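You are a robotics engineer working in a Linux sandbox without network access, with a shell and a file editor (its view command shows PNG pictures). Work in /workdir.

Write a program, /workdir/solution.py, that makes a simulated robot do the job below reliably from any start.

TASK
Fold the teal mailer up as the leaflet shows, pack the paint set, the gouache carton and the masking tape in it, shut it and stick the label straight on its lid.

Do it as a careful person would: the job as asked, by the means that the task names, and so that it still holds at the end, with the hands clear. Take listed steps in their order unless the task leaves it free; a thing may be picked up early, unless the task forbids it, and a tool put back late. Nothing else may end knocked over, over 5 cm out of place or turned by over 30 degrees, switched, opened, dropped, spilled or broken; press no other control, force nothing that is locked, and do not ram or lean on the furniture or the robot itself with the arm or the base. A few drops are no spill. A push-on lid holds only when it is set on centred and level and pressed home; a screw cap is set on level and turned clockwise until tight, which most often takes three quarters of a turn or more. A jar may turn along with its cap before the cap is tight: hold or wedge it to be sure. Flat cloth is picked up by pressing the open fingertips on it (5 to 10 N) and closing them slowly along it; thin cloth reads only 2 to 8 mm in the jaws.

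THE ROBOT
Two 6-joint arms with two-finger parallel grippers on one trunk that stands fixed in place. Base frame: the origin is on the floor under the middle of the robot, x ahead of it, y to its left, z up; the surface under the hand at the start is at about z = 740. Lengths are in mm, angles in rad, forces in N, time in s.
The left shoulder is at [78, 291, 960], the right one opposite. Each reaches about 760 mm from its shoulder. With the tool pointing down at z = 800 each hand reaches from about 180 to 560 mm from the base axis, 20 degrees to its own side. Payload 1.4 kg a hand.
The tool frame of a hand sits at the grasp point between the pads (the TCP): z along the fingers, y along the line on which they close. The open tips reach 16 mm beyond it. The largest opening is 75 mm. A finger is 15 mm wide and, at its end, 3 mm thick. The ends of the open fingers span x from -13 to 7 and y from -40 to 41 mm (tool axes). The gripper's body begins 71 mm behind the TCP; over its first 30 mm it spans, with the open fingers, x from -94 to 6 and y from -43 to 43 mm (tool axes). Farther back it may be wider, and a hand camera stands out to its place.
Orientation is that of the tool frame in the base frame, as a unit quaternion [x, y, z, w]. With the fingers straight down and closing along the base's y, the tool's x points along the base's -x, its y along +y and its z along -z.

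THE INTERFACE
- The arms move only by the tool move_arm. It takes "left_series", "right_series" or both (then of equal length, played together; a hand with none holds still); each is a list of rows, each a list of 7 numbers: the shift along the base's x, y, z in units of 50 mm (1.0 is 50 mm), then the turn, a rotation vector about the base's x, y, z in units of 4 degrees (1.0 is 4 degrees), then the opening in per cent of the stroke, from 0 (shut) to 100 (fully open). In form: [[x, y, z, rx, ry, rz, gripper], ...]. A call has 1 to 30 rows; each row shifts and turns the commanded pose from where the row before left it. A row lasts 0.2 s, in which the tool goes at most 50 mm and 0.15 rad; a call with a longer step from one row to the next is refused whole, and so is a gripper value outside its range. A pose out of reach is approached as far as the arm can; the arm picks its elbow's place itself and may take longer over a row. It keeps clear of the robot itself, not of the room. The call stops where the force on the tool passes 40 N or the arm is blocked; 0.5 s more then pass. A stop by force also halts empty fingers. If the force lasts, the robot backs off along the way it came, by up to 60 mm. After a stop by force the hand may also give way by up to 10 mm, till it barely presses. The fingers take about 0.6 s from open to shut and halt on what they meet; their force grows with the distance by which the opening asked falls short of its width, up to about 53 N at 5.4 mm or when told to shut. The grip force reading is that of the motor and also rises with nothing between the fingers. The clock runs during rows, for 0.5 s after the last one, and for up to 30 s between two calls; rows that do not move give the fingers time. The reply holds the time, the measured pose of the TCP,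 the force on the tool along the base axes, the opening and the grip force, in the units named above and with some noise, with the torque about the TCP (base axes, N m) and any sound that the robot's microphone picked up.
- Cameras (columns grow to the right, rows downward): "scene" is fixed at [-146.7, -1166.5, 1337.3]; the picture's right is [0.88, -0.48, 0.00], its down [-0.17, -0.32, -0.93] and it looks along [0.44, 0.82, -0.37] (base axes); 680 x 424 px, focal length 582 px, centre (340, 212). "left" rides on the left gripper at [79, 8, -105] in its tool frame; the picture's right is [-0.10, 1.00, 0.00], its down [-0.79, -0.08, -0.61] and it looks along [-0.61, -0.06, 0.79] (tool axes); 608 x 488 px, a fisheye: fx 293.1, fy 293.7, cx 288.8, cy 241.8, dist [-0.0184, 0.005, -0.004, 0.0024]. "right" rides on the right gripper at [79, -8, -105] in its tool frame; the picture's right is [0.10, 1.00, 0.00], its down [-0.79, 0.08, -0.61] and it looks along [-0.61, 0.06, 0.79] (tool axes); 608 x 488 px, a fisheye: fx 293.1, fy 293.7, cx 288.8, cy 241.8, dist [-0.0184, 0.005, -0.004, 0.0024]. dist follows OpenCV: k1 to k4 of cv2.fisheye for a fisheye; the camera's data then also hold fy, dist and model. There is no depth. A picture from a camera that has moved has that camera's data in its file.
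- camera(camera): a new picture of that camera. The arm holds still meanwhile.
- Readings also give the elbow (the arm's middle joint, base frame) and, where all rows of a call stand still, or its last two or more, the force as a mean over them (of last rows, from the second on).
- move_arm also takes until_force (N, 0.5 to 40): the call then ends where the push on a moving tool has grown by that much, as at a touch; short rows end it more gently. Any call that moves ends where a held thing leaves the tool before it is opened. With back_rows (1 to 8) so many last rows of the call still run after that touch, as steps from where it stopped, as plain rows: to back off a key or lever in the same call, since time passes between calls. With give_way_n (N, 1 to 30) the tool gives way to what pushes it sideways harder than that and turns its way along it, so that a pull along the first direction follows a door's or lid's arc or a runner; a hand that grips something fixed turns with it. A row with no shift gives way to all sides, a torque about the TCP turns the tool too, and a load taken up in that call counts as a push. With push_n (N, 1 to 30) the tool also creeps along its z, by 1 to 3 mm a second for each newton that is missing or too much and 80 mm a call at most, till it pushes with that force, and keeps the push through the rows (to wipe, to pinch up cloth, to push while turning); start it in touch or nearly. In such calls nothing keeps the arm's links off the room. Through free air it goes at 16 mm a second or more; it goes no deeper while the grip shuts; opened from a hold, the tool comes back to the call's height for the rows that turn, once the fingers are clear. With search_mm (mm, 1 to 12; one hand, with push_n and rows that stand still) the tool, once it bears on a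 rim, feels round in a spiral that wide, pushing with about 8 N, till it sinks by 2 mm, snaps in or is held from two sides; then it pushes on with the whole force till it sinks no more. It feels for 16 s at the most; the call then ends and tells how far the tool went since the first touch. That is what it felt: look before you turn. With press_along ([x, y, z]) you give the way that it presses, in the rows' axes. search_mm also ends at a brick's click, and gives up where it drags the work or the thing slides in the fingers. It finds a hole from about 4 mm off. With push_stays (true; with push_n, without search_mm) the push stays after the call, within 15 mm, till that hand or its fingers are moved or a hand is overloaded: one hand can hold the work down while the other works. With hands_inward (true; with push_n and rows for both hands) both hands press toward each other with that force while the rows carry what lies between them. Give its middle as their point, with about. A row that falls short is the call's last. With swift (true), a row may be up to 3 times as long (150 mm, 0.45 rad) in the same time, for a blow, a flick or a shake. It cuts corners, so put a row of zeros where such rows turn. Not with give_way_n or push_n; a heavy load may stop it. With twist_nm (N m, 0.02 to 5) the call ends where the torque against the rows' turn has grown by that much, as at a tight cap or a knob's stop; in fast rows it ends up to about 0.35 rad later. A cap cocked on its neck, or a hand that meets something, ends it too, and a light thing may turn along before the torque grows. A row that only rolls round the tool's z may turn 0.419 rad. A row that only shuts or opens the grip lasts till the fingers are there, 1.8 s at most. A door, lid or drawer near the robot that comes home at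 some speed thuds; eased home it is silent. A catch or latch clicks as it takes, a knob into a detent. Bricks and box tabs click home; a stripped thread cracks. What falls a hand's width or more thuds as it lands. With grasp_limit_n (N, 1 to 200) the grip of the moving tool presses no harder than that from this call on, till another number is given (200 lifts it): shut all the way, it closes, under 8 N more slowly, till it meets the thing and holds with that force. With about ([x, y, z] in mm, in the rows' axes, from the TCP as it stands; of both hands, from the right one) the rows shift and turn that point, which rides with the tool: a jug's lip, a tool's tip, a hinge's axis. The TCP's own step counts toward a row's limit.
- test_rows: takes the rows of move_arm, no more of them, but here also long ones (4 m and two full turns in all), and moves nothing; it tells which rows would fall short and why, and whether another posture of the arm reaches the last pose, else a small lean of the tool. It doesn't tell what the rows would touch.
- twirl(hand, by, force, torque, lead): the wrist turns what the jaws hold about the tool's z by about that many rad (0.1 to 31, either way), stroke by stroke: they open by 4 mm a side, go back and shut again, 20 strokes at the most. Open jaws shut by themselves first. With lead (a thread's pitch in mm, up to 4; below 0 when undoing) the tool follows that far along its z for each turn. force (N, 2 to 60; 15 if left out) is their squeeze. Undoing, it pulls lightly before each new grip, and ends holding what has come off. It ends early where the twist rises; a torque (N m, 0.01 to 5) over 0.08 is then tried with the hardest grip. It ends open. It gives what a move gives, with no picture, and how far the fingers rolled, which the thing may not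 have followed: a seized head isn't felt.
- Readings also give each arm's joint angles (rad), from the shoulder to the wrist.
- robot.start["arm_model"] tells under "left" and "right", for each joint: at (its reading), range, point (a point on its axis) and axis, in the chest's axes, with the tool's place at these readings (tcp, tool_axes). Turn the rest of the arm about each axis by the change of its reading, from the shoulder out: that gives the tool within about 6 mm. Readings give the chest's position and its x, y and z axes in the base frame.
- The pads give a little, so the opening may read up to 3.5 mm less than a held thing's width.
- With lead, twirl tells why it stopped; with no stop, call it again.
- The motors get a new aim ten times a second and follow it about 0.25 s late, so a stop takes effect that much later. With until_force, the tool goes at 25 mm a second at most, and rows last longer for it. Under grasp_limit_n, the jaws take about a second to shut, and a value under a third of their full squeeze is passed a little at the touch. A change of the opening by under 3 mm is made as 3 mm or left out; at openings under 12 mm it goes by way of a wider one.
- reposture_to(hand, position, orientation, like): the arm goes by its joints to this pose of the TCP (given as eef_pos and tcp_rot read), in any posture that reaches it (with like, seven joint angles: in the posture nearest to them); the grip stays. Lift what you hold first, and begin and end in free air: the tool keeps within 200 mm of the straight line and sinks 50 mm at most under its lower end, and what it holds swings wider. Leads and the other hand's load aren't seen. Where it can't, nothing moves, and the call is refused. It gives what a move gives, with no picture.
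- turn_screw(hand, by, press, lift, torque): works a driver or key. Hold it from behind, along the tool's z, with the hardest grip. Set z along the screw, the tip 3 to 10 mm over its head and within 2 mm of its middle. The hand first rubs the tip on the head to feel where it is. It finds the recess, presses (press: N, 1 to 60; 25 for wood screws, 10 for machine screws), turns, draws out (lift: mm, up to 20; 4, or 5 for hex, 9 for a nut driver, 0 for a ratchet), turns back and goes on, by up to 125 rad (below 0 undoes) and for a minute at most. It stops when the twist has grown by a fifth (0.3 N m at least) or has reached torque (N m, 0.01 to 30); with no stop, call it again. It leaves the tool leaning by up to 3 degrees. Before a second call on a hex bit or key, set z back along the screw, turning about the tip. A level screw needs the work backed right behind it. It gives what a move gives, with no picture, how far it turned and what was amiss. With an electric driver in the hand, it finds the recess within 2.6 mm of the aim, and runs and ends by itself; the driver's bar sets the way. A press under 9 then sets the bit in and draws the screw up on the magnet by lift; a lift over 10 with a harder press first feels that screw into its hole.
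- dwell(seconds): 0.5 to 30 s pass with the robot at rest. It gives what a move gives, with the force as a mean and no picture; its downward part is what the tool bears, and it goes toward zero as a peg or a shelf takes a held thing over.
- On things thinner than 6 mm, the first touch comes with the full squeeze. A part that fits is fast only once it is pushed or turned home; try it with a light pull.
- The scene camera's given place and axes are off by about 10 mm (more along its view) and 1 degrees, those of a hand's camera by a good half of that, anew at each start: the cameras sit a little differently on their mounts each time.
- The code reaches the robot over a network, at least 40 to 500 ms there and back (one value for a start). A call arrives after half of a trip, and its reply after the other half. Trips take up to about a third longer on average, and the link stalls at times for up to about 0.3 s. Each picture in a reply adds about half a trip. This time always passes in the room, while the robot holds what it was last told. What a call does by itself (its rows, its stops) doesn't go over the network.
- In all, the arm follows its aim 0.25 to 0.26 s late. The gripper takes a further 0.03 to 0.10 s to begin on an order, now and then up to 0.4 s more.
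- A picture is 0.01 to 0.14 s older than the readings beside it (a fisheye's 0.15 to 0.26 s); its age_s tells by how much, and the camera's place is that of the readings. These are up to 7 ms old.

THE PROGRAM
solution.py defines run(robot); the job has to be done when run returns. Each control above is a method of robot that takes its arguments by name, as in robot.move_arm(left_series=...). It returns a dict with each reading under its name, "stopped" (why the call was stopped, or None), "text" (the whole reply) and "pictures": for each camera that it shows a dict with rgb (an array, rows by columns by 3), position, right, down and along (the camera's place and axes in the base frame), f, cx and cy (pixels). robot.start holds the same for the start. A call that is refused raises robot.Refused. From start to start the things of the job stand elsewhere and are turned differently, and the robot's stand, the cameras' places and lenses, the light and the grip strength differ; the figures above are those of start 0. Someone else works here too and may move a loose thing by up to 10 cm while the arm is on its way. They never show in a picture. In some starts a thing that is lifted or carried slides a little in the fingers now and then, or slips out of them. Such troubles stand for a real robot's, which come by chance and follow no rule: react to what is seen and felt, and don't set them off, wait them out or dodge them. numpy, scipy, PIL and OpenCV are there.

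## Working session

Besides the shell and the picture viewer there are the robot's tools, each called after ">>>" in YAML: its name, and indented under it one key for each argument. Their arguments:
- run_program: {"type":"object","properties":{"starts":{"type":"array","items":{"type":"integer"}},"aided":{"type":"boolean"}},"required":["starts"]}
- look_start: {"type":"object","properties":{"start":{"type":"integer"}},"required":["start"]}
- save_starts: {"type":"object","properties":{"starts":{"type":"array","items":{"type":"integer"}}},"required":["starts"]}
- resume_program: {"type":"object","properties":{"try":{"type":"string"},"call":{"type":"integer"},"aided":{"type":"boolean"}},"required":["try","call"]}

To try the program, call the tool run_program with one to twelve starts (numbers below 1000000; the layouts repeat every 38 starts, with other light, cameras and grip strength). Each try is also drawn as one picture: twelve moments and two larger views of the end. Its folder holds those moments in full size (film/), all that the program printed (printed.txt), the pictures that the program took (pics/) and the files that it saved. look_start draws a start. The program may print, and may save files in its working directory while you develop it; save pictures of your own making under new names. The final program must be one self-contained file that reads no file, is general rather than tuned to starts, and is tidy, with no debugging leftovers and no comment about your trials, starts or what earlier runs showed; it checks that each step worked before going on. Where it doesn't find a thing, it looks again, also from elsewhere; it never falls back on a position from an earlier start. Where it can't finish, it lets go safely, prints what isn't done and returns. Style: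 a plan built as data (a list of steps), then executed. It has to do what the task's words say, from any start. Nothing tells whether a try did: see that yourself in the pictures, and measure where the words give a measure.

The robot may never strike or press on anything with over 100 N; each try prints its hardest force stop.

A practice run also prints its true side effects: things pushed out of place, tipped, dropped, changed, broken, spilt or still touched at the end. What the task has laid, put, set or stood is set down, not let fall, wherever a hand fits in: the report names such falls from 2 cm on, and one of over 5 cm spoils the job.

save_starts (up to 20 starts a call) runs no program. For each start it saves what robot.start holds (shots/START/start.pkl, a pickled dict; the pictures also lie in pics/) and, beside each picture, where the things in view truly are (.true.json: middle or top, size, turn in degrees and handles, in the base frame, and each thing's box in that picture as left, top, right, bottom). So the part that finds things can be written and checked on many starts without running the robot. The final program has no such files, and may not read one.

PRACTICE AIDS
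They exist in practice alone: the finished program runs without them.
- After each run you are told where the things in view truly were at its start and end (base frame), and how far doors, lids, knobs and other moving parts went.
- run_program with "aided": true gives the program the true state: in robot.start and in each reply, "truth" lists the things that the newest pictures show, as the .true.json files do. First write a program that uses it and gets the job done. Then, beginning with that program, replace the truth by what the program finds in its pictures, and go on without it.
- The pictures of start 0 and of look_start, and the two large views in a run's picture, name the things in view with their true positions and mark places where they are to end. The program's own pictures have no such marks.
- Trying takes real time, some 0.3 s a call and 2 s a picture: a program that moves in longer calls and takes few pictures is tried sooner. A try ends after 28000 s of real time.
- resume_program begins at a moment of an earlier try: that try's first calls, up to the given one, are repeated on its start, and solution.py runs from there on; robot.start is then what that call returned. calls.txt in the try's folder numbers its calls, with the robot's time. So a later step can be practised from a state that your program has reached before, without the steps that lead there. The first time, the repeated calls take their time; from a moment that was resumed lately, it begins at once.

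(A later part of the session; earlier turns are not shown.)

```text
truly, parts that move: teal mailer front wall turns from 90 (shut) to 0 (open) degrees: 0 at the start, 0 to 0 on the way, 0 at the end; teal mailer right front ear turns from 90 (shut) to 0 (open) degrees: -0 at the start, -0 to -0 on the way, -0 at the end; teal mailer right outer wall turns from 90 (shut) to 0 (open) degrees: -0 at the start, -0 to -0 on the way, -0 at the end; teal mailer right wall top turns from 90 (shut) to 0 (open) degrees: 0 at the start, 0 to 0 on the way, 0 at the end; teal mailer back wall turns from 90 (shut) to 0 (open) degrees: -0 at the start, -0 to -0 on the way, -0 at the end; teal mailer left front ear turns from 90 (shut) to 0 (open) degrees: -0 at the start, -0 to -0 on the way, -0 at the end; teal mailer left outer wall turns from 90 (shut) to 0 (open) degrees: -0 at the start, -0 to -0 on the way, -0 at the end; teal mailer right back ear turns from 90 (shut) to 0 (open) degrees: 0 at the start, 0 to 0 on the way, 0 at the end
calibrate the arms: a move was cut short: out of reach
calibrate the arms: a move was cut short: out of reach
0@0x2 FAILED calibrate the arms
END 93 t273 @=(331,-57,741,-113,0) paint=-259,-86,-4,z10,t0 gouac=-475,-65,-13,z11,t0 maski=-343,-1,-61,z9,t0 label=216,258,39,z75,t0

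start 8: the program ran to its end; ended at 289 s after 93 calls; force stops 0; side effects: none; picture: runs/145_start8/film.png
truly, at the start (base frame, mm): teal mailer middle [345.0, -65.0, 741.0], turned 175.0 degrees; paint set middle [210.0, 134.0, 750.0], turned -29.0 degrees; teal mailer inside top [345.0, -69.0, 743.0], turned 175.0 degrees; gouache carton middle [405.0, 234.0, 751.0], turned 52.0 degrees; masking tape middle [411.0, 116.0, 749.0], turned -66.0 degrees; label middle [319.0, -498.0, 815.0], turned -65.0 degrees; teal mailer front wall middle [352.0, 18.0, 741.0], turned to 0.0 degrees (shut 90.0, open 0.0); teal mailer right front ear middle [238.0, 27.0, 741.0], turned to -0.0 degrees (shut 90.0, open 0.0); teal mailer back wall middle [338.0, -149.0, 741.0], turned to -0.0 degrees (shut 90.0, open 0.0); teal mailer right back ear middle [223.0, -138.0, 741.0], turned to 0.0 degrees (shut 90.0, open 0.0); teal mailer lid middle [330.0, -231.0, 741.0], turned to -0.0 degrees (shut 90.0, open 0.0); teal mailer left front ear middle [467.0, 7.0, 741.0], turned to -0.0 degrees (shut 90.0, open 0.0); teal mailer right lid wing middle [229.0, -223.0, 741.0], turned to 0.0 degrees (shut 90.0, open 0.0); teal mailer right outer wall middle [224.0, -55.0, 741.0], turned to -0.0 degrees (shut 90.0, open 0.0); teal mailer right wall top middle [194.0, -52.0, 741.0], turned to -0.0 degrees (shut 90.0, open 0.0); teal mailer left back ear middle [452.0, -158.0, 741.0], turned to 0.0 degrees (shut 90.0, open 0.0)
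truly, at the end (base frame, mm): teal mailer middle [345.0, -65.0, 741.0], turned 175.0 degrees; paint set middle [210.0, 134.0, 750.0], turned -29.0 degrees; teal mailer inside top [345.0, -69.0, 743.0], turned 175.0 degrees; gouache carton middle [405.0, 234.0, 751.0], turned 52.0 degrees; masking tape middle [411.0, 116.0, 749.0], turned -66.0 degrees; label middle [319.0, -498.0, 815.0], turned -65.0 degrees; teal mailer tuck flap middle [324.0, -310.0, 741.0], turned to -0.0 degrees (shut 90.0, open 0.0); teal mailer lid middle [330.0, -231.0, 741.0], turned to -0.0 degrees (shut 90.0, open 0.0); teal mailer right lid wing middle [229.0, -223.0, 741.0], turned to 0.0 degrees (shut 90.0, open 0.0); label feeder middle [365.0, -477.0, 777.0], turned -65.0 degrees; teal mailer left lid wing middle [432.0, -241.0, 741.0], turned to 0.0 degrees (shut 90.0, open 0.0); teal mailer back wall middle [338.0, -149.0, 741.0], turned to -0.0 degrees (shut 90.0, open 0.0); teal mailer right back ear middle [223.0, -138.0, 741.0], turned to 0.0 degrees (shut 90.0, open 0.0); teal mailer left back ear middle [452.0, -158.0, 741.0], turned to 0.0 degrees (shut 90.0, open 0.0); teal mailer right outer wall middle [224.0, -55.0, 741.0], turned to -0.0 degrees (shut 90.0, open 0.0); teal mailer right wall top middle [194.0, -52.0, 741.0], turned to -0.0 degrees (shut 90.0, open 0.0)
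truly, parts that move: teal mailer front wall turns from 90 (shut) to 0 (open) degrees: 0 at the start, 0 to 0 on the way, 0 at the end; teal mailer right front ear turns from 90 (shut) to 0 (open) degrees: -0 at the start, -0 to -0 on the way, -0 at the end; teal mailer back wall turns from 90 (shut) to 0 (open) degrees: -0 at the start, -0 to -0 on the way, -0 at the end; teal mailer right back ear turns from 90 (shut) to 0 (open) degrees: 0 at the start, 0 to 0 on the way, 0 at the end; teal mailer lid turns from 90 (shut) to 0 (open) degrees: -0 at the start, -0 to -0 on the way, -0 at the end; teal mailer left front ear turns from 90 (shut) to 0 (open) degrees: -0 at the start, -0 to -0 on the way, -0 at the end; teal mailer right lid wing turns from 90 (shut) to 0 (open) degrees: 0 at the start, 0 to 0 on the way, 0 at the end; teal mailer right outer wall turns from 90 (shut) to 0 (open) degrees: -0 at the start, -0 to -0 on the way, -0 at the end
calibrate the arms: a move was cut short: out of reach
calibrate the arms: a move was cut short: out of reach
0@0x2 FAILED calibrate the arms
END 93 t289 @=(345,-65,741,175,0) paint=152,-186,-24,z10,t0 gouac=-34,-303,57,z11,t0 maski=-50,-186,-61,z9,t0 label=-12,434,-60,z75,t0

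start 10: the program ran to its end; ended at 341 s after 139 calls; force stops 0; side effects: none; picture: runs/145_start10/film.png
truly, at the start (base frame, mm): teal mailer middle [508.0, 29.0, 741.0], turned 75.0 degrees; paint set middle [276.0, 386.0, 750.0], turned 109.0 degrees; teal mailer inside top [504.0, 30.0, 743.0], turned 75.0 degrees; gouache carton middle [385.0, 503.0, 751.0], turned 176.0 degrees; masking tape middle [407.0, 302.0, 749.0], turned -173.0 degrees; label middle [358.0, -238.0, 815.0], turned -122.0 degrees; teal mailer left lid wing middle [319.0, -25.0, 741.0], turned to 0.0 degrees (shut 90.0, open 0.0); teal mailer tuck flap middle [271.0, 94.0, 741.0], turned to -0.0 degrees (shut 90.0, open 0.0); teal mailer lid middle [347.0, 73.0, 741.0], turned to -0.0 degrees (shut 90.0, open 0.0); teal mailer left back ear middle [398.0, -60.0, 741.0], turned to 0.0 degrees (shut 90.0, open 0.0); teal mailer right lid wing middle [373.0, 171.0, 741.0], turned to 0.0 degrees (shut 90.0, open 0.0); teal mailer back wall middle [427.0, 51.0, 741.0], turned to -0.0 degrees (shut 90.0, open 0.0); teal mailer right back ear middle [458.0, 161.0, 741.0], turned to 0.0 degrees (shut 90.0, open 0.0); teal mailer left outer wall middle [476.0, -88.0, 741.0], turned to -0.0 degrees (shut 90.0, open 0.0); teal mailer left wall top middle [468.0, -118.0, 741.0], turned to 0.0 degrees (shut 90.0, open 0.0); teal mailer right inner wall middle [556.0, 204.0, 741.0], turned to 0.0 degrees (shut 90.0, open 0.0)
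truly, at the end (base frame, mm): teal mailer middle [508.0, 29.0, 741.0], turned 75.0 degrees; paint set middle [279.0, 421.0, 750.0], turned 28.0 degrees; teal mailer inside top [504.0, 30.0, 743.0], turned 75.0 degrees; gouache carton middle [385.0, 503.0, 751.0], turned 176.0 degrees; masking tape middle [407.0, 302.0, 749.0], turned -173.0 degrees; label middle [358.0, -238.0, 815.0], turned -122.0 degrees; label feeder middle [400.0, -264.0, 777.0], turned -122.0 degrees; teal mailer right lid wing middle [373.0, 171.0, 741.0], turned to 0.0 degrees (shut 90.0, open 0.0); sienna watercolour pan middle [343.0, -558.0, 752.0], turned -91.0 degrees; teal mailer right back ear middle [458.0, 161.0, 741.0], turned to 0.0 degrees (shut 90.0, open 0.0); teal mailer tuck flap middle [271.0, 94.0, 741.0], turned to -0.0 degrees (shut 90.0, open 0.0); lime watercolour pan middle [407.0, -557.0, 752.0], turned -84.0 degrees; teal mailer left inner wall middle [460.0, -147.0, 741.0], turned to 0.0 degrees (shut 90.0, open 0.0); rose watercolour pan middle [343.0, -603.0, 752.0], turned -90.0 degrees; teal mailer right inner wall middle [556.0, 204.0, 741.0], turned to 0.0 degrees (shut 90.0, open 0.0); teal mailer lid middle [347.0, 73.0, 741.0], turned to -0.0 degrees (shut 90.0, open 0.0)
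truly, parts that move: teal mailer left lid wing turns from 90 (shut) to 0 (open) degrees: 0 at the start, 0 to 0 on the way, 0 at the end; teal mailer tuck flap turns from 90 (shut) to 0 (open) degrees: -0 at the start, -0 to -0 on the way, -0 at the end; teal mailer lid turns from 90 (shut) to 0 (open) degrees: -0 at the start, -0 to -0 on the way, -0 at the end; teal mailer left back ear turns from 90 (shut) to 0 (open) degrees: 0 at the start, 0 to 0 on the way, 0 at the end; teal mailer right lid wing turns from 90 (shut) to 0 (open) degrees: 0 at the start, 0 to 0 on the way, 0 at the end; teal mailer back wall turns from 90 (shut) to 0 (open) degrees: -0 at the start, -0 to -0 on the way, -0 at the end; teal mailer right back ear turns from 90 (shut) to 0 (open) degrees: 0 at the start, 0 to 0 on the way, 0 at the end; teal mailer left outer wall turns from 90 (shut) to 0 (open) degrees: -0 at the start, -0 to -0 on the way, -0 at the end
0@0 1@41 2@54x7 FAILED set the goods out of the way
END 139 t340 @=(508,29,741,75,0) paint=319,323,-47,z10,t0 gouac=426,241,-79,z11,t0 maski=238,168,-68,z9,t0 label=-297,76,-17,z75,t0

start 13: the program ran to its end; ended at 1344 s after 584 calls; force stops 0; side effects: none; picture: runs/145_start13/film.png
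truly, at the start (base frame, mm): teal mailer middle [388.0, -89.0, 741.0], turned -87.0 degrees; paint set middle [575.0, 148.0, 750.0], turned 70.0 degrees; teal mailer inside top [392.0, -88.0, 743.0], turned -87.0 degrees; gouache carton middle [302.0, 331.0, 751.0], turned -3.0 degrees; masking tape middle [435.0, 272.0, 749.0], turned -115.0 degrees; label middle [300.0, -432.0, 815.0], turned -77.0 degrees; teal mailer right outer wall middle [394.0, -209.0, 741.0], turned to -0.0 degrees (shut 90.0, open 0.0); teal mailer right front ear middle [311.0, -208.0, 741.0], turned to -0.0 degrees (shut 90.0, open 0.0); teal mailer right wall top middle [396.0, -240.0, 741.0], turned to 0.0 degrees (shut 90.0, open 0.0); teal mailer front wall middle [304.0, -93.0, 741.0], turned to 0.0 degrees (shut 90.0, open 0.0); teal mailer right inner wall middle [398.0, -271.0, 741.0], turned to 0.0 degrees (shut 90.0, open 0.0); teal mailer right back ear middle [476.0, -199.0, 741.0], turned to 0.0 degrees (shut 90.0, open 0.0); teal mailer back wall middle [472.0, -84.0, 741.0], turned to -0.0 degrees (shut 90.0, open 0.0); teal mailer left front ear middle [299.0, 22.0, 741.0], turned to -0.0 degrees (shut 90.0, open 0.0); teal mailer left outer wall middle [381.0, 32.0, 741.0], turned to -0.0 degrees (shut 90.0, open 0.0); teal mailer right lid wing middle [561.0, -181.0, 741.0], turned to 0.0 degrees (shut 90.0, open 0.0)
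truly, at the end (base frame, mm): label middle [379.0, -12.0, 796.0], turned -76.0 degrees; label feeder middle [349.0, -421.0, 777.0], turned -77.0 degrees; teal mailer left wall top middle [348.0, 74.0, 797.0], turned to 83.6 degrees (shut 90.0, open 0.0); teal mailer right wall top middle [398.0, -99.0, 797.0], turned to 81.9 degrees (shut 90.0, open 0.0); teal mailer left outer wall middle [347.0, 77.0, 769.0], turned to 89.5 degrees (shut 90.0, open 0.0); teal mailer right outer wall middle [399.0, -102.0, 769.0], turned to 89.5 degrees (shut 90.0, open 0.0); teal mailer left inner wall middle [349.0, 71.0, 770.0], turned to 95.6 degrees (shut 90.0, open 0.0); teal mailer right inner wall middle [397.0, -95.0, 770.0], turned to 97.3 degrees (shut 90.0, open 0.0); teal mailer left lid wing middle [351.0, 64.0, 774.0], turned to 96.3 degrees (shut 90.0, open 0.0); teal mailer right lid wing middle [396.0, -89.0, 774.0], turned to 97.4 degrees (shut 90.0, open 0.0); teal mailer front wall middle [319.0, -28.0, 769.0], turned to 89.4 degrees (shut 90.0, open 0.0); teal mailer tuck flap middle [322.0, -27.0, 768.0], turned to 88.3 degrees (shut 90.0, open 0.0); teal mailer lid middle [374.0, -12.0, 794.0], turned to 91.3 degrees (shut 90.0, open 0.0); sienna watercolour pan middle [343.0, -658.0, 752.0], turned -91.0 degrees; teal mailer back wall middle [427.0, 3.0, 769.0], turned to 91.1 degrees (shut 90.0, open 0.0); lime watercolour pan middle [407.0, -657.0, 752.0], turned -84.0 degrees
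truly, parts that move: teal mailer right outer wall turns from 90 (shut) to 0 (open) degrees: -0 at the start, -0.4 to 90.5 on the way, 89.5 at the end; teal mailer right front ear turns from 90 (shut) to 0 (open) degrees: -0 at the start, -75.6 to 172 on the way, 89.5 at the end; teal mailer right wall top turns from 90 (shut) to 0 (open) degrees: 0 at the start, 0 to 98.7 on the way, 81.9 at the end; teal mailer front wall turns from 90 (shut) to 0 (open) degrees: 0 at the start, 0 to 160.3 on the way, 89.4 at the end; teal mailer right inner wall turns from 90 (shut) to 0 (open) degrees: 0 at the start, 0 to 99 on the way, 97.3 at the end; teal mailer right back ear turns from 90 (shut) to 0 (open) degrees: 0 at the start, -4.2 to 160.4 on the way, 89.5 at the end; teal mailer back wall turns from 90 (shut) to 0 (open) degrees: -0 at the start, -0 to 136.7 on the way, 91.1 at the end; teal mailer left front ear turns from 90 (shut) to 0 (open) degrees: -0 at the start, -75.6 to 172 on the way, 89.5 at the end
0@0 1@41 set the goods out of the way: a move was cut short: stopped in row 1 (left hand): the held thing left the tool; the commanded pose is now the measured one
2@54x3 3@93x2 raise the front wall: the pad slid off the edge
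4@120x2 raise the back wall: the pad slid off the edge
5@173x2 6@232 7@245 8@264 9@283 10@324x0 11@324 12@356x0 13@356 14@368 15@395 16@421 17@448 18@466 19@481 20@496 21@536 22@573x0 END 584 t1344 Or=90 FEr=90 Tr=82 fr=89 Ir=97 BEr=90 ba=91 FEl=90 Ol=90 Wr=97 Il=96 Tl=84 BEl=90 Wl=96 li=91 fl=88 @=(373,-12,741,-74,0) paint=-34,-9,-1,z13,t0 gouac=-3,40,0,z14,t0 maski=41,-10,77,z12,t0 label=2,6,-2,z56,t2

start 22: the program ran to its end; ended at 411 s after 155 calls; force stops 0; side effects: none; picture: runs/145_start22/film.png
truly, at the start (base frame, mm): teal mailer middle [516.0, -16.0, 741.0], turned 158.0 degrees; paint set middle [307.0, 214.0, 750.0], turned -177.0 degrees; teal mailer inside top [515.0, -20.0, 743.0], turned 158.0 degrees; gouache carton middle [508.0, 197.0, 751.0], turned 101.0 degrees; masking tape middle [439.0, 384.0, 749.0], turned -137.0 degrees; label middle [424.0, -365.0, 815.0], turned -128.0 degrees; teal mailer right front ear middle [440.0, 103.0, 741.0], turned to -0.0 degrees (shut 90.0, open 0.0); teal mailer right inner wall middle [347.0, 51.0, 741.0], turned to 0.0 degrees (shut 90.0, open 0.0); teal mailer right wall top middle [375.0, 40.0, 741.0], turned to 0.0 degrees (shut 90.0, open 0.0); teal mailer right outer wall middle [404.0, 29.0, 741.0], turned to -0.0 degrees (shut 90.0, open 0.0); label feeder middle [463.0, -396.0, 777.0], turned -128.0 degrees; teal mailer front wall middle [547.0, 62.0, 741.0], turned to 0.0 degrees (shut 90.0, open 0.0); teal mailer right back ear middle [379.0, -51.0, 741.0], turned to 0.0 degrees (shut 90.0, open 0.0); sienna watercolour pan middle [343.0, -658.0, 752.0], turned -91.0 degrees; lime watercolour pan middle [407.0, -657.0, 752.0], turned -84.0 degrees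; teal mailer tuck flap middle [426.0, -244.0, 741.0], turned to -0.0 degrees (shut 90.0, open 0.0)
truly, at the end (base frame, mm): teal mailer middle [412.0, -100.0, 742.0], turned 10.0 degrees; paint set middle [338.0, 380.0, 750.0], turned 166.0 degrees; teal mailer inside top [411.0, -96.0, 743.0], turned 10.0 degrees; gouache carton middle [520.0, 338.0, 751.0], turned 155.0 degrees; masking tape middle [439.0, 384.0, 749.0], turned -137.0 degrees; label middle [424.0, -365.0, 815.0], turned -128.0 degrees; teal mailer lid middle [384.0, 64.0, 742.0], turned to 0.0 degrees (shut 90.0, open 0.0); label feeder middle [463.0, -396.0, 777.0], turned -128.0 degrees; teal mailer tuck flap middle [370.0, 142.0, 742.0], turned to 0.1 degrees (shut 90.0, open 0.0); teal mailer right lid wing middle [484.0, 83.0, 742.0], turned to 0.0 degrees (shut 90.0, open 0.0); teal mailer back wall middle [398.0, -17.0, 742.0], turned to -0.0 degrees (shut 90.0, open 0.0); teal mailer left lid wing middle [283.0, 48.0, 742.0], turned to 0.4 degrees (shut 90.0, open 0.0); teal mailer front wall middle [426.0, -182.0, 742.0], turned to 0.0 degrees (shut 90.0, open 0.0); teal mailer left front ear middle [313.0, -201.0, 742.0], turned to 0.1 degrees (shut 90.0, open 0.0); teal mailer right back ear middle [511.0, 1.0, 742.0], turned to 0.0 degrees (shut 90.0, open 0.0); teal mailer left back ear middle [285.0, -38.0, 742.0], turned to 0.0 degrees (shut 90.0, open 0.0)
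truly, parts that move: teal mailer right front ear turns from 90 (shut) to 0 (open) degrees: -0 at the start, -0 to -0 on the way, 0 at the end; teal mailer right inner wall turns from 90 (shut) to 0 (open) degrees: 0 at the start, 0 to 0.6 on the way, 0.6 at the end; teal mailer right wall top turns from 90 (shut) to 0 (open) degrees: 0 at the start, 0 to 0.3 on the way, 0.2 at the end; teal mailer right outer wall turns from 90 (shut) to 0 (open) degrees: -0 at the start, -0 to 0.3 on the way, -0 at the end; teal mailer front wall turns from 90 (shut) to 0 (open) degrees: 0 at the start, 0 to 0.1 on the way, 0 at the end; teal mailer right back ear turns from 90 (shut) to 0 (open) degrees: 0 at the start, 0 to 0.1 on the way, 0 at the end; teal mailer tuck flap turns from 90 (shut) to 0 (open) degrees: -0 at the start, -0 to 0.1 on the way, 0.1 at the end; teal mailer right lid wing turns from 90 (shut) to 0 (open) degrees: 0 at the start, 0 to 0 on the way, 0 at the end
0@0 1@41 2@54x2 3@78x8 FAILED lay the blank sideways
END 155 t411 Ir=1 @=(412,-100,742,10,0) paint=10,486,-24,z10,t0 gouac=182,413,-35,z11,t0 maski=111,472,33,z9,t0 label=-34,-263,42,z75,t0

start 25: the program ran to its end; ended at 454 s after 188 calls; force stops 0; side effects: none; picture: runs/145_start25/film.png
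truly, at the start (base frame, mm): teal mailer middle [396.0, -217.0, 741.0], turned -11.0 degrees; paint set middle [268.0, 50.0, 750.0], turned -64.0 degrees; teal mailer inside top [397.0, -213.0, 743.0], turned -11.0 degrees; gouache carton middle [402.0, 289.0, 751.0], turned 156.0 degrees; masking tape middle [500.0, 178.0, 749.0], turned -20.0 degrees; label middle [446.0, -528.0, 815.0], turned -53.0 degrees; teal mailer front wall middle [380.0, -300.0, 741.0], turned to 0.0 degrees (shut 90.0, open 0.0); teal mailer left front ear middle [267.0, -276.0, 741.0], turned to -0.0 degrees (shut 90.0, open 0.0); teal mailer left lid wing middle [328.0, -33.0, 741.0], turned to 0.0 degrees (shut 90.0, open 0.0); teal mailer left outer wall middle [277.0, -194.0, 741.0], turned to -0.0 degrees (shut 90.0, open 0.0); teal mailer left wall top middle [247.0, -188.0, 741.0], turned to -0.0 degrees (shut 90.0, open 0.0); teal mailer back wall middle [412.0, -135.0, 741.0], turned to -0.0 degrees (shut 90.0, open 0.0); teal mailer left inner wall middle [217.0, -182.0, 741.0], turned to -0.0 degrees (shut 90.0, open 0.0); teal mailer left back ear middle [300.0, -114.0, 741.0], turned to 0.0 degrees (shut 90.0, open 0.0); teal mailer right front ear middle [493.0, -321.0, 741.0], turned to -0.0 degrees (shut 90.0, open 0.0); teal mailer tuck flap middle [444.0, 23.0, 741.0], turned to -0.0 degrees (shut 90.0, open 0.0)
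truly, at the end (base frame, mm): teal mailer middle [385.0, -16.0, 741.0], turned 1.0 degrees; paint set middle [503.0, 342.0, 750.0], turned -26.0 degrees; teal mailer inside top [385.0, -12.0, 743.0], turned 1.0 degrees; gouache carton middle [383.0, 363.0, 751.0], turned 159.0 degrees; masking tape middle [298.0, 324.0, 749.0], turned 25.0 degrees; label middle [446.0, -528.0, 815.0], turned -53.0 degrees; teal mailer front wall middle [386.0, -99.0, 742.0], turned to 0.0 degrees (shut 90.0, open 0.0); teal mailer left front ear middle [272.0, -100.0, 742.0], turned to 0.0 degrees (shut 90.0, open 0.0); teal mailer tuck flap middle [381.0, 230.0, 742.0], turned to 0.0 degrees (shut 90.0, open 0.0); teal mailer right front ear middle [501.0, -96.0, 742.0], turned to 0.0 degrees (shut 90.0, open 0.0); teal mailer left lid wing middle [280.0, 150.0, 742.0], turned to 0.0 degrees (shut 90.0, open 0.0); teal mailer left outer wall middle [264.0, -18.0, 742.0], turned to 0.0 degrees (shut 90.0, open 0.0); teal mailer lid middle [382.0, 151.0, 742.0], turned to -0.0 degrees (shut 90.0, open 0.0); teal mailer left wall top middle [233.0, -18.0, 742.0], turned to -0.0 degrees (shut 90.0, open 0.0); teal mailer left inner wall middle [203.0, -19.0, 742.0], turned to 0.0 degrees (shut 90.0, open 0.0); teal mailer right outer wall middle [506.0, -14.0, 742.0], turned to 0.0 degrees (shut 90.0, open 0.0)
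truly, parts that move: teal mailer front wall turns from 90 (shut) to 0 (open) degrees: 0 at the start, 0 to 11.9 on the way, 0 at the end; teal mailer left front ear turns from 90 (shut) to 0 (open) degrees: -0 at the start, -0 to -0 on the way, 0 at the end; teal mailer left lid wing turns from 90 (shut) to 0 (open) degrees: 0 at the start, 0 to 0 on the way, 0 at the end; teal mailer left outer wall turns from 90 (shut) to 0 (open) degrees: -0 at the start, -0 to -0 on the way, 0 at the end; teal mailer left wall top turns from 90 (shut) to 0 (open) degrees: -0 at the start, -0 to -0 on the way, -0 at the end; teal mailer back wall turns from 90 (shut) to 0 (open) degrees: -0 at the start, -0 to -0 on the way, 0 at the end; teal mailer left inner wall turns from 90 (shut) to 0 (open) degrees: -0 at the start, -0 to -0 on the way, 0 at the end; teal mailer left back ear turns from 90 (shut) to 0 (open) degrees: 0 at the start, 0 to 0 on the way, 0 at the end
0@0 1@41 set the goods out of the way: a move was cut short: stopped in row 8 (left hand): the held thing left the tool; the commanded pose is now the measured one
2@54x4 3@107 raise the front wall: the pad slid off the edge
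raise the front wall: the pad slid off the edge
raise the front wall: the pad slid off the edge
4@123x3 FAILED raise the front wall
END 188 t454 @=(385,-16,741,1,0) paint=124,356,-27,z10,t0 gouac=5,379,-22,z11,t0 maski=-81,341,24,z9,t0 label=52,-513,-54,z75,t0

start 33: the program ran to its end; ended at 331 s after 139 calls; force stops 0; side effects: none; picture: runs/145_start33/film.png
truly, at the start (base frame, mm): teal mailer middle [394.0, -16.0, 741.0], turned 136.0 degrees; paint set middle [321.0, 427.0, 750.0], turned -54.0 degrees; teal mailer inside top [391.0, -19.0, 743.0], turned 136.0 degrees; gouache carton middle [379.0, 329.0, 751.0], turned -147.0 degrees; masking tape middle [209.0, 277.0, 749.0], turned 74.0 degrees; label middle [456.0, -259.0, 815.0], turned -112.0 degrees; teal mailer back wall middle [335.0, -76.0, 741.0], turned to -0.0 degrees (shut 90.0, open 0.0); teal mailer lid middle [278.0, -135.0, 741.0], turned to -0.0 degrees (shut 90.0, open 0.0); teal mailer right back ear middle [254.0, 5.0, 741.0], turned to 0.0 degrees (shut 90.0, open 0.0); teal mailer right lid wing middle [204.0, -65.0, 741.0], turned to 0.0 degrees (shut 90.0, open 0.0); teal mailer left back ear middle [418.0, -155.0, 741.0], turned to 0.0 degrees (shut 90.0, open 0.0); teal mailer left lid wing middle [350.0, -207.0, 741.0], turned to 0.0 degrees (shut 90.0, open 0.0); teal mailer right outer wall middle [307.0, 68.0, 741.0], turned to -0.0 degrees (shut 90.0, open 0.0); teal mailer tuck flap middle [223.0, -192.0, 741.0], turned to -0.0 degrees (shut 90.0, open 0.0); teal mailer left outer wall middle [481.0, -100.0, 741.0], turned to -0.0 degrees (shut 90.0, open 0.0); teal mailer right wall top middle [285.0, 90.0, 741.0], turned to 0.0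 degrees (shut 90.0, open 0.0)
truly, at the end (base frame, mm): teal mailer middle [394.0, -16.0, 741.0], turned 136.0 degrees; paint set middle [376.0, 439.0, 750.0], turned -156.0 degrees; teal mailer inside top [391.0, -19.0, 743.0], turned 136.0 degrees; gouache carton middle [279.0, 401.0, 751.0], turned -156.0 degrees; masking tape middle [323.0, 520.0, 749.0], turned 146.0 degrees; label middle [456.0, -259.0, 815.0], turned -112.0 degrees; teal mailer tuck flap middle [223.0, -192.0, 741.0], turned to -0.0 degrees (shut 90.0, open 0.0); teal mailer left lid wing middle [350.0, -207.0, 741.0], turned to 0.0 degrees (shut 90.0, open 0.0); teal mailer lid middle [278.0, -135.0, 741.0], turned to -0.0 degrees (shut 90.0, open 0.0); teal mailer right inner wall middle [263.0, 111.0, 741.0], turned to 0.0 degrees (shut 90.0, open 0.0); teal mailer right front ear middle [369.0, 123.0, 741.0], turned to -0.0 degrees (shut 90.0, open 0.0); label feeder middle [503.0, -278.0, 777.0], turned -112.0 degrees; sienna watercolour pan middle [293.0, -558.0, 752.0], turned -91.0 degrees; teal mailer left back ear middle [418.0, -155.0, 741.0], turned to 0.0 degrees (shut 90.0, open 0.0); teal mailer right wall top middle [285.0, 90.0, 741.0], turned to 0.0 degrees (shut 90.0, open 0.0); lime watercolour pan middle [357.0, -557.0, 752.0], turned -84.0 degrees
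truly, parts that move: teal mailer back wall turns from 90 (shut) to 0 (open) degrees: -0 at the start, -0 to -0 on the way, -0 at the end; teal mailer lid turns from 90 (shut) to 0 (open) degrees: -0 at the start, -0 to -0 on the way, -0 at the end; teal mailer right back ear turns from 90 (shut) to 0 (open) degrees: 0 at the start, 0 to 0 on the way, 0 at the end; teal mailer right lid wing turns from 90 (shut) to 0 (open) degrees: 0 at the start, 0 to 0 on the way, 0 at the end; teal mailer left back ear turns from 90 (shut) to 0 (open) degrees: 0 at the start, 0 to 0 on the way, 0 at the end; teal mailer left lid wing turns from 90 (shut) to 0 (open) degrees: 0 at the start, 0 to 0 on the way, 0 at the end; teal mailer right outer wall turns from 90 (shut) to 0 (open) degrees: -0 at the start, -0 to -0 on the way, -0 at the end; teal mailer tuck flap turns from 90 (shut) to 0 (open) degrees: -0 at the start, -0 to -0 on the way, -0 at the end
0@0 1@41 2@54x7 FAILED set the goods out of the way
END 139 t331 @=(394,-16,741,136,0) paint=329,-315,68,z10,t0 gouac=372,-220,68,z11,t0 maski=423,-336,10,z9,t0 label=-213,132,-68,z75,t0

start 7: the program ran to its end; ended at 968 s after 434 calls; force stops 3, the hardest at 222 N; side effects: none; picture: runs/145_start7/film.png
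truly, at the start (base frame, mm): teal mailer middle [384.0, -132.0, 741.0], turned -3.0 degrees; paint set middle [526.0, 389.0, 750.0], turned 35.0 degrees; teal mailer inside top [384.0, -128.0, 743.0], turned -3.0 degrees; gouache carton middle [268.0, 199.0, 751.0], turned -84.0 degrees; masking tape middle [342.0, 341.0, 749.0], turned -139.0 degrees; label middle [330.0, -360.0, 815.0], turned -68.0 degrees; teal mailer left outer wall middle [263.0, -124.0, 741.0], turned to -0.0 degrees (shut 90.0, open 0.0); teal mailer left back ear middle [274.0, -42.0, 741.0], turned to 0.0 degrees (shut 90.0, open 0.0); teal mailer back wall middle [389.0, -48.0, 741.0], turned to -0.0 degrees (shut 90.0, open 0.0); teal mailer left wall top middle [232.0, -122.0, 741.0], turned to -0.0 degrees (shut 90.0, open 0.0); teal mailer left inner wall middle [202.0, -120.0, 741.0], turned to -0.0 degrees (shut 90.0, open 0.0); teal mailer left front ear middle [264.0, -207.0, 741.0], turned to -0.0 degrees (shut 90.0, open 0.0); teal mailer front wall middle [379.0, -215.0, 741.0], turned to 0.0 degrees (shut 90.0, open 0.0); teal mailer left lid wing middle [292.0, 42.0, 741.0], turned to 0.0 degrees (shut 90.0, open 0.0); teal mailer lid middle [394.0, 35.0, 741.0], turned to -0.0 degrees (shut 90.0, open 0.0); teal mailer right back ear middle [503.0, -56.0, 741.0], turned to 0.0 degrees (shut 90.0, open 0.0)
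truly, at the end (base frame, mm): teal mailer middle [400.0, 78.0, 741.0], turned -101.0 degrees; paint set middle [526.0, 389.0, 750.0], turned 35.0 degrees; teal mailer inside top [404.0, 77.0, 743.0], turned -101.0 degrees; gouache carton middle [398.0, 420.0, 751.0], turned -11.0 degrees; masking tape middle [316.0, 379.0, 749.0], turned -91.0 degrees; label middle [330.0, -360.0, 815.0], turned -68.0 degrees; teal mailer right inner wall middle [380.0, -24.0, 806.0], turned to 70.1 degrees (shut 90.0, open 0.0); teal mailer right wall top middle [376.0, -47.0, 789.0], turned to 27.5 degrees (shut 90.0, open 0.0); teal mailer right lid wing middle [491.0, -44.0, 836.0], turned to 0.0 degrees (shut 90.0, open 0.0); teal mailer right outer wall middle [379.0, -30.0, 764.0], turned to 53.6 degrees (shut 90.0, open 0.0); teal mailer right front ear middle [348.0, -4.0, 770.0], turned to 89.5 degrees (shut 90.0, open 0.0); teal mailer right back ear middle [426.0, -20.0, 775.0], turned to 87.3 degrees (shut 90.0, open 0.0); teal mailer lid middle [510.0, 56.0, 835.0], turned to -13.6 degrees (shut 90.0, open 0.0); teal mailer left front ear middle [383.0, 173.0, 770.0], turned to 89.4 degrees (shut 90.0, open 0.0); teal mailer front wall middle [341.0, 89.0, 769.0], turned to 83.2 degrees (shut 90.0, open 0.0); teal mailer tuck flap middle [558.0, 47.0, 898.0], turned to -0.8 degrees (shut 90.0, open 0.0)
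truly, parts that move: teal mailer left outer wall turns from 90 (shut) to 0 (open) degrees: -0 at the start, -0 to 4.1 on the way, 0.7 at the end; teal mailer left back ear turns from 90 (shut) to 0 (open) degrees: 0 at the start, 0 to 167.7 on the way, 89.4 at the end; teal mailer back wall turns from 90 (shut) to 0 (open) degrees: -0 at the start, -0 to 128.6 on the way, 66.1 at the end; teal mailer left wall top turns from 90 (shut) to 0 (open) degrees: -0 at the start, -0 to 0.1 on the way, 0.1 at the end; teal mailer left inner wall turns from 90 (shut) to 0 (open) degrees: -0 at the start, -0 to -0 on the way, 0 at the end; teal mailer left front ear turns from 90 (shut) to 0 (open) degrees: -0 at the start, -76.4 to 172 on the way, 89.4 at the end; teal mailer front wall turns from 90 (shut) to 0 (open) degrees: 0 at the start, 0 to 160.6 on the way, 83.2 at the end; teal mailer left lid wing turns from 90 (shut) to 0 (open) degrees: 0 at the start, -0.5 to 0.1 on the way, -0.5 at the end
0@0 1@41 2@54x2 3@82 raise the front wall: the pad slid off the edge
raise the front wall: the pad slid off the edge
4@95x3 raise the back wall: the pad slid off the edge
raise the back wall: a move was cut short: out of reach
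5@172x2 6@231 7@244 8@263 raise and roll the right wall: a move was cut short: stopped in row 18 (right hand): the force on the tool passed its limit at 42 N (the readings are from after the stop); the commanded pose is now the measured one
raise and roll the right wall: a move was cut short: out of reach
raise and roll the right wall: a move was cut short: out of reach
9@282x3 FAILED raise and roll the right wall
END 434 t967 Ol=1 BEl=89 ba=66 FEl=89 fr=83 li=-14 BEr=87 fl=-1 FEr=90 Or=54 Tr=28 Ir=70 @=(400,78,741,-101,0) paint=-329,64,-44,z10,t0 gouac=-335,-67,-90,z11,t0 maski=-279,-140,10,z9,t0 label=443,15,33,z75,t0
```

```bash
cd /workdir/v3; for s in 5 8; do grep -h "STOP" /workdir/runs/145_start$s/trace.txt | cut -c1-330; done; cat c4.py | head -12; cat d2.py
```

```text
39 R 125,-39,99 e0,0,0 w75 |  rBODY-3 STOP out of reachright hand out of reach, approached as far as the arm can: row 6 (row 6: the arm would meet the robot's body; short by 5.0 mm and 0.017 rad)
85 R 122,-39,100 e0,0,0 w75 |  rBODY-4 STOP out of reachright hand out of reach, approached as far as the arm can: row 6 (row 6: the arm would meet the robot's body; short by 8.0 mm and 0.035 rad)
39 R 107,124,99 e0,0,0 w75 |  rBODY-25 STOP out of reachright hand out of reach, approached as far as the arm can: row 7 (row 7: the arm would meet the robot's body; short by 19.0 mm and 0.087 rad)
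85 R 102,120,98 e0,0,0 w75 |  rBODY-29 STOP out of reachright hand out of reach, approached as far as the arm can: row 6 (row 6: the arm would meet the robot's body; short by 4.0 mm and 0.017 rad)
89 R 103,120,97 e0,0,0 w75 |  rBODY-13 STOP out of reachright hand out of reach, approached as far as the arm can: row 1 (row 1: the arm would meet the robot's body; short by 3.0 mm and 0.0 rad)
# ---------------------------------------------------------------- calibration

FIT_SPREAD = np.array([1.5, 2, 2, 4, 3, 3, 30, 30, 30, 0.5, 1, 0.5, 4, 4, 4, 1.5, 1.5, 1.5])

# Views of the blank: the hand's aim, then its place outward, inward and up from the blank's middle.
SURVEY_VIEWS = [
    ((0, 0, 180), (-60, -30, 250)), ((0, 0, 180), (-70, 0, 170)), ((0, 0, 180), (-120, -30, 120)),
    ((40, 35, 220), (0, 0, 110)), ((70, 40, 150), (-20, 20, 110)), ((0, 15, 110), (-20, 30, 110)),
    ((-70, 35, 200), (-30, 0, 110)), ((0, 20, 260), (-20, -30, 110)), ((50, 45, 290), (-10, 0, 110)),
    ((0, 30, 180), (30, 0, 100)),
]



# ---------------------------------------------------------------- room on the table

CELL = 10
FLOOR_PLAN = np.stack([*np.mgrid[100:860:CELL, -700:800:CELL], np.full((76, 150), TABLE)], -1)
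FEEDER = block(120, 142, 0) + [0, 38, 0]        # with the label that stands out from it, in the label's frame
LABEL_HEIGHT = 75.0


def cells_of(points):
    return (points - FLOOR_PLAN[0, 0])[..., :2] / CELL


def covered_by(*shapes):
    """The cells of the floor plan that lie in the convex hull of one of these sets of points."""
    cells = np.zeros(FLOOR_PLAN.shape[:2], np.uint8)
    for points in shapes:
        cv2.fillConvexPoly(cells, cv2.convexHull(np.int32(cells_of(points)[:, ::-1] + 0.5)), 1)
    return cells > 0


class Clearance:
    """Tells how far points lie from some cells of the floor plan; below zero inside them."""

    def __init__(self, taken):
        self.field = CELL * (ndimage.distance_transform_edt(~taken) - ndimage.distance_transform_edt(taken) + taken - 0.5)

    def __call__(self, points):
        return ndimage.map_coordinates(self.field, np.moveaxis(cells_of(points), -1, 0), order=1, mode='nearest')


def bare_top(picture, known):
    """The cells that show the table's colour in a picture, with no step in brightness between them and some known cells."""
    layers, uv = tints(picture), np.float32(picture.project(FLOOR_PLAN))
    even = cv2.morphologyEx(cv2.blur(layers[0], (3, 3)), cv2.MORPH_GRADIENT, np.ones((3, 3))) < 0.07
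    groups, _ = ndimage.label(ndimage.binary_opening(COLOURS['table'](*layers) & even, np.ones((3, 3))))
    cells = cv2.remap(np.uint16(groups), uv[..., 0], uv[..., 1], cv2.INTER_NEAREST)
    return np.isin(cells, 1 + np.nonzero(np.bincount(cells[known])[1:] > 5)[0])


class Room:
    """The table top: where its near edge runs, and how far a point is from its other edges and from what has to stay."""

    def __init__(self, pictures, loose, feeder):
        wood = np.any([bare_top(picture, covered_by(*loose, feeder)) for picture in pictures], axis=0)
        top = cv2.morphologyEx(np.uint8(wood | covered_by(*loose)), cv2.MORPH_CLOSE, np.ones((5, 5))) > 0
        x, y, _ = np.moveaxis(FLOOR_PLAN, -1, 0)
        self.edge = np.median(x[wood.argmax(0), 0][wood.any(0)])
        ends = np.where(top | (y < 0), 999, y).min(1)[abs(x[:, 0] - self.edge - 150) < 110]
        self.clear = Clearance(~top & (x > self.edge + 35) | (y > np.percentile(ends, 30)) | covered_by(feeder))

    def station(self, yaw, wish, xs, ys, envelope):
        """The frame, near a wished place, in which the points of an envelope are clear."""
        places = np.array([(x, y, TABLE) for x in range(*xs, 5) for y in range(*ys, 5)])
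        crowding = np.maximum(12 - self.clear(places[:, None] + envelope @ turn(Z, yaw).T), 0)
        cost = norm(places[:, :2] - wish, axis=1) + 5 * crowding.max(1) + crowding.sum(1) / 2
        return on_table(*places[cost.argmin(), :2], yaw)


def area(x0, x1, y0, y1):
    """Points that fill a rectangle."""
    xs, ys = (np.linspace(a, b, int(b - a) // 25 + 2) for a, b in ((x0, x1), (y0, y1)))
    return np.array([(x, y, 0) for x in xs for y in ys])


# The mailer's stations: its yaw, the wished place, the reach of the arms in x and y, and the room it and the hands need.
SIDEWAYS = (0, (390, -20), (370, 430), (-70, 45), np.r_[RIM[::4], area(-100, 70, -200, -110)])
FACING = (-90, (400, 30), (370, 430), (-20, 150), np.r_[area(-200, 305, -90, 90), area(-127, 127, 0, 165)])
CLOSING = (-82, (390, 0), (375, 405), (-20, 40), area(-130, 160, -110, 170))

# Points on a hand, in its tool frame: the camera, the open fingers, the body and the wrist.
HULL = np.r_[[[88, 0, -102], [88, 0, -130], [45, 0, -115]], area(-15, 6, -45, 45),
             area(-94, 6, -43, 43) - 65 * Z, area(-74, -14, -30, 30) - 170 * Z]

# Nooks in the blank's outline in which a fingertip can stand: the place, and the way out.
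NOOKS = {'front': ((147, -62, 0), (0.8, -0.6, 0)), 'back': ((147, 62, 0), (0.8, 0.6, 0)),
         'wing': ((106, 116, 0), (1, 0.3, 0)), 'flap': ((84, 220, 0), (0.7, 0.7, 0))}
PAIRS = np.array([(np.array([NOOKS['front'], NOOKS[name]]) * [[[side, 1, 1]], [[-side, 1, 1]]])[::order]
                  for name in ('back', 'wing', 'flap') for side in SIDES for order in SIDES])


def shoulder(arm):
    """The foot of the axis that the arm swings about."""
    return np.r_[arm.points[0, :2], TABLE]


def off_trunk(T):
    """How far a hand stays from the slab that juts out from the trunk, and from the shoulders on it."""
    x, y, z = apply(T, HULL).T
    slab = np.max([x - 182, abs(y) - 450, z - 890], axis=0)
    return min(*slab, *np.maximum(np.hypot(x - 78, abs(y) - 291) - 75, z - 1010))


def standing(arm, p):
    """The tool pose with the shut fingertips standing at p, leaning only as far as the reach demands."""
    d = p - shoulder(arm)
    tilt = np.clip((norm(d[:2]) - 400) / 4.5, 0, 42)
    R = aim(heading(d), tilt, heading(-d) - 30 * arm.side)
    return pose(p + Z * 7 * sin(tilt) - R @ TIP, R)


def route(arms, room, goods, start, end):
    """The next stretch of the blank's way to a frame: a pair of nooks (left hand, right hand) and frames to pass."""
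    steps = np.array([15, 20, 20])
    grid = np.stack(np.mgrid[0:24, -6:10, -13:11], -1) * steps + [yaw_of(end), *end[:2, 3]]
    frames = np.array([on_table(x, y, yaw) for yaw, x, y in grid.reshape(-1, 3)])

    def places(points):
        return np.einsum('fij,...j->...fi', frames[:, :3, :3], points) + frames[:, :3, 3]

    def short(value, least):
        return np.maximum(least - value, 0)

    outline = places(RIM[RIM_CUT][::3])
    lack = short(np.minimum(room.clear(outline), goods(outline)).min(0), 25) + short(places(Y * 46)[:, 0], room.edge + 70)
    tips = places(PAIRS[:, :, 0] + 8 * PAIRS[:, :, 1])
    lack = lack + short(tips[:, 0, :, 1] - tips[:, 1, :, 1], 180) / 2
    for arm, tip in zip(arms, np.moveaxis(tips, 1, 0)):
        r = norm(tip - shoulder(arm), axis=-1)
        bulk = tip + (tip - shoulder(arm)) @ turn(Z, 30 * arm.side) * (np.interp(r, [400, 560], [55, 10]) / r)[..., None]
        lack += short(r, 240) + short(520, r) + short(tip[..., 0], max(290, room.edge + 15))
        lack += short(room.clear(bulk), 60) + short(goods(tip), 35)
    cost = (1 + (lack / 6) ** 2).reshape(len(PAIRS), *grid.shape[:3])

    lengths = norm(np.stack(np.mgrid[0:1, -1:2, -1:2, -1:2], -1) * [0, 1.5, 1, 1], axis=-1)
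    value = np.where((grid == grid[0, 6, 13]).all(-1), cost, 1e9)
    for _ in range(45):
        value = np.minimum(value, cost + ndimage.grey_erosion(value, structure=-lengths, mode='wrap'))
        value = np.minimum(value, cost + value.min(0) + 15)
        value[:, :, [0, -1]] = value[..., [0, -1]] = 1e9

    offsets = (grid - [yaw_of(start), *start[:2, 3]])
    offsets[..., 0] = wrap(offsets[..., 0])
    node = np.array(np.unravel_index(norm(offsets[:, 1:-1, 1:-1] / steps, axis=-1).argmin(), grid[:, 1:-1, 1:-1].shape[:3])) + [0, 1, 1]
    pair, way = value[(slice(None), *node)].argmin(), []
    for _ in range(60):
        near = (node + np.argwhere(lengths[0] >= 0) - 1) % grid.shape[:3]
        onward = value[(pair, *near.T)] + np.where(lengths > 0, lengths, 1e9).ravel()
        if onward.min() > value[(pair, *node)] - cost[(pair, *node)] + 1e-3:
            break
        node = near[onward.argmin()]
        way.append(frames[np.ravel_multi_index(node, grid.shape[:3])])
    return PAIRS[pair], way[::-2][::-1] or [end]
```

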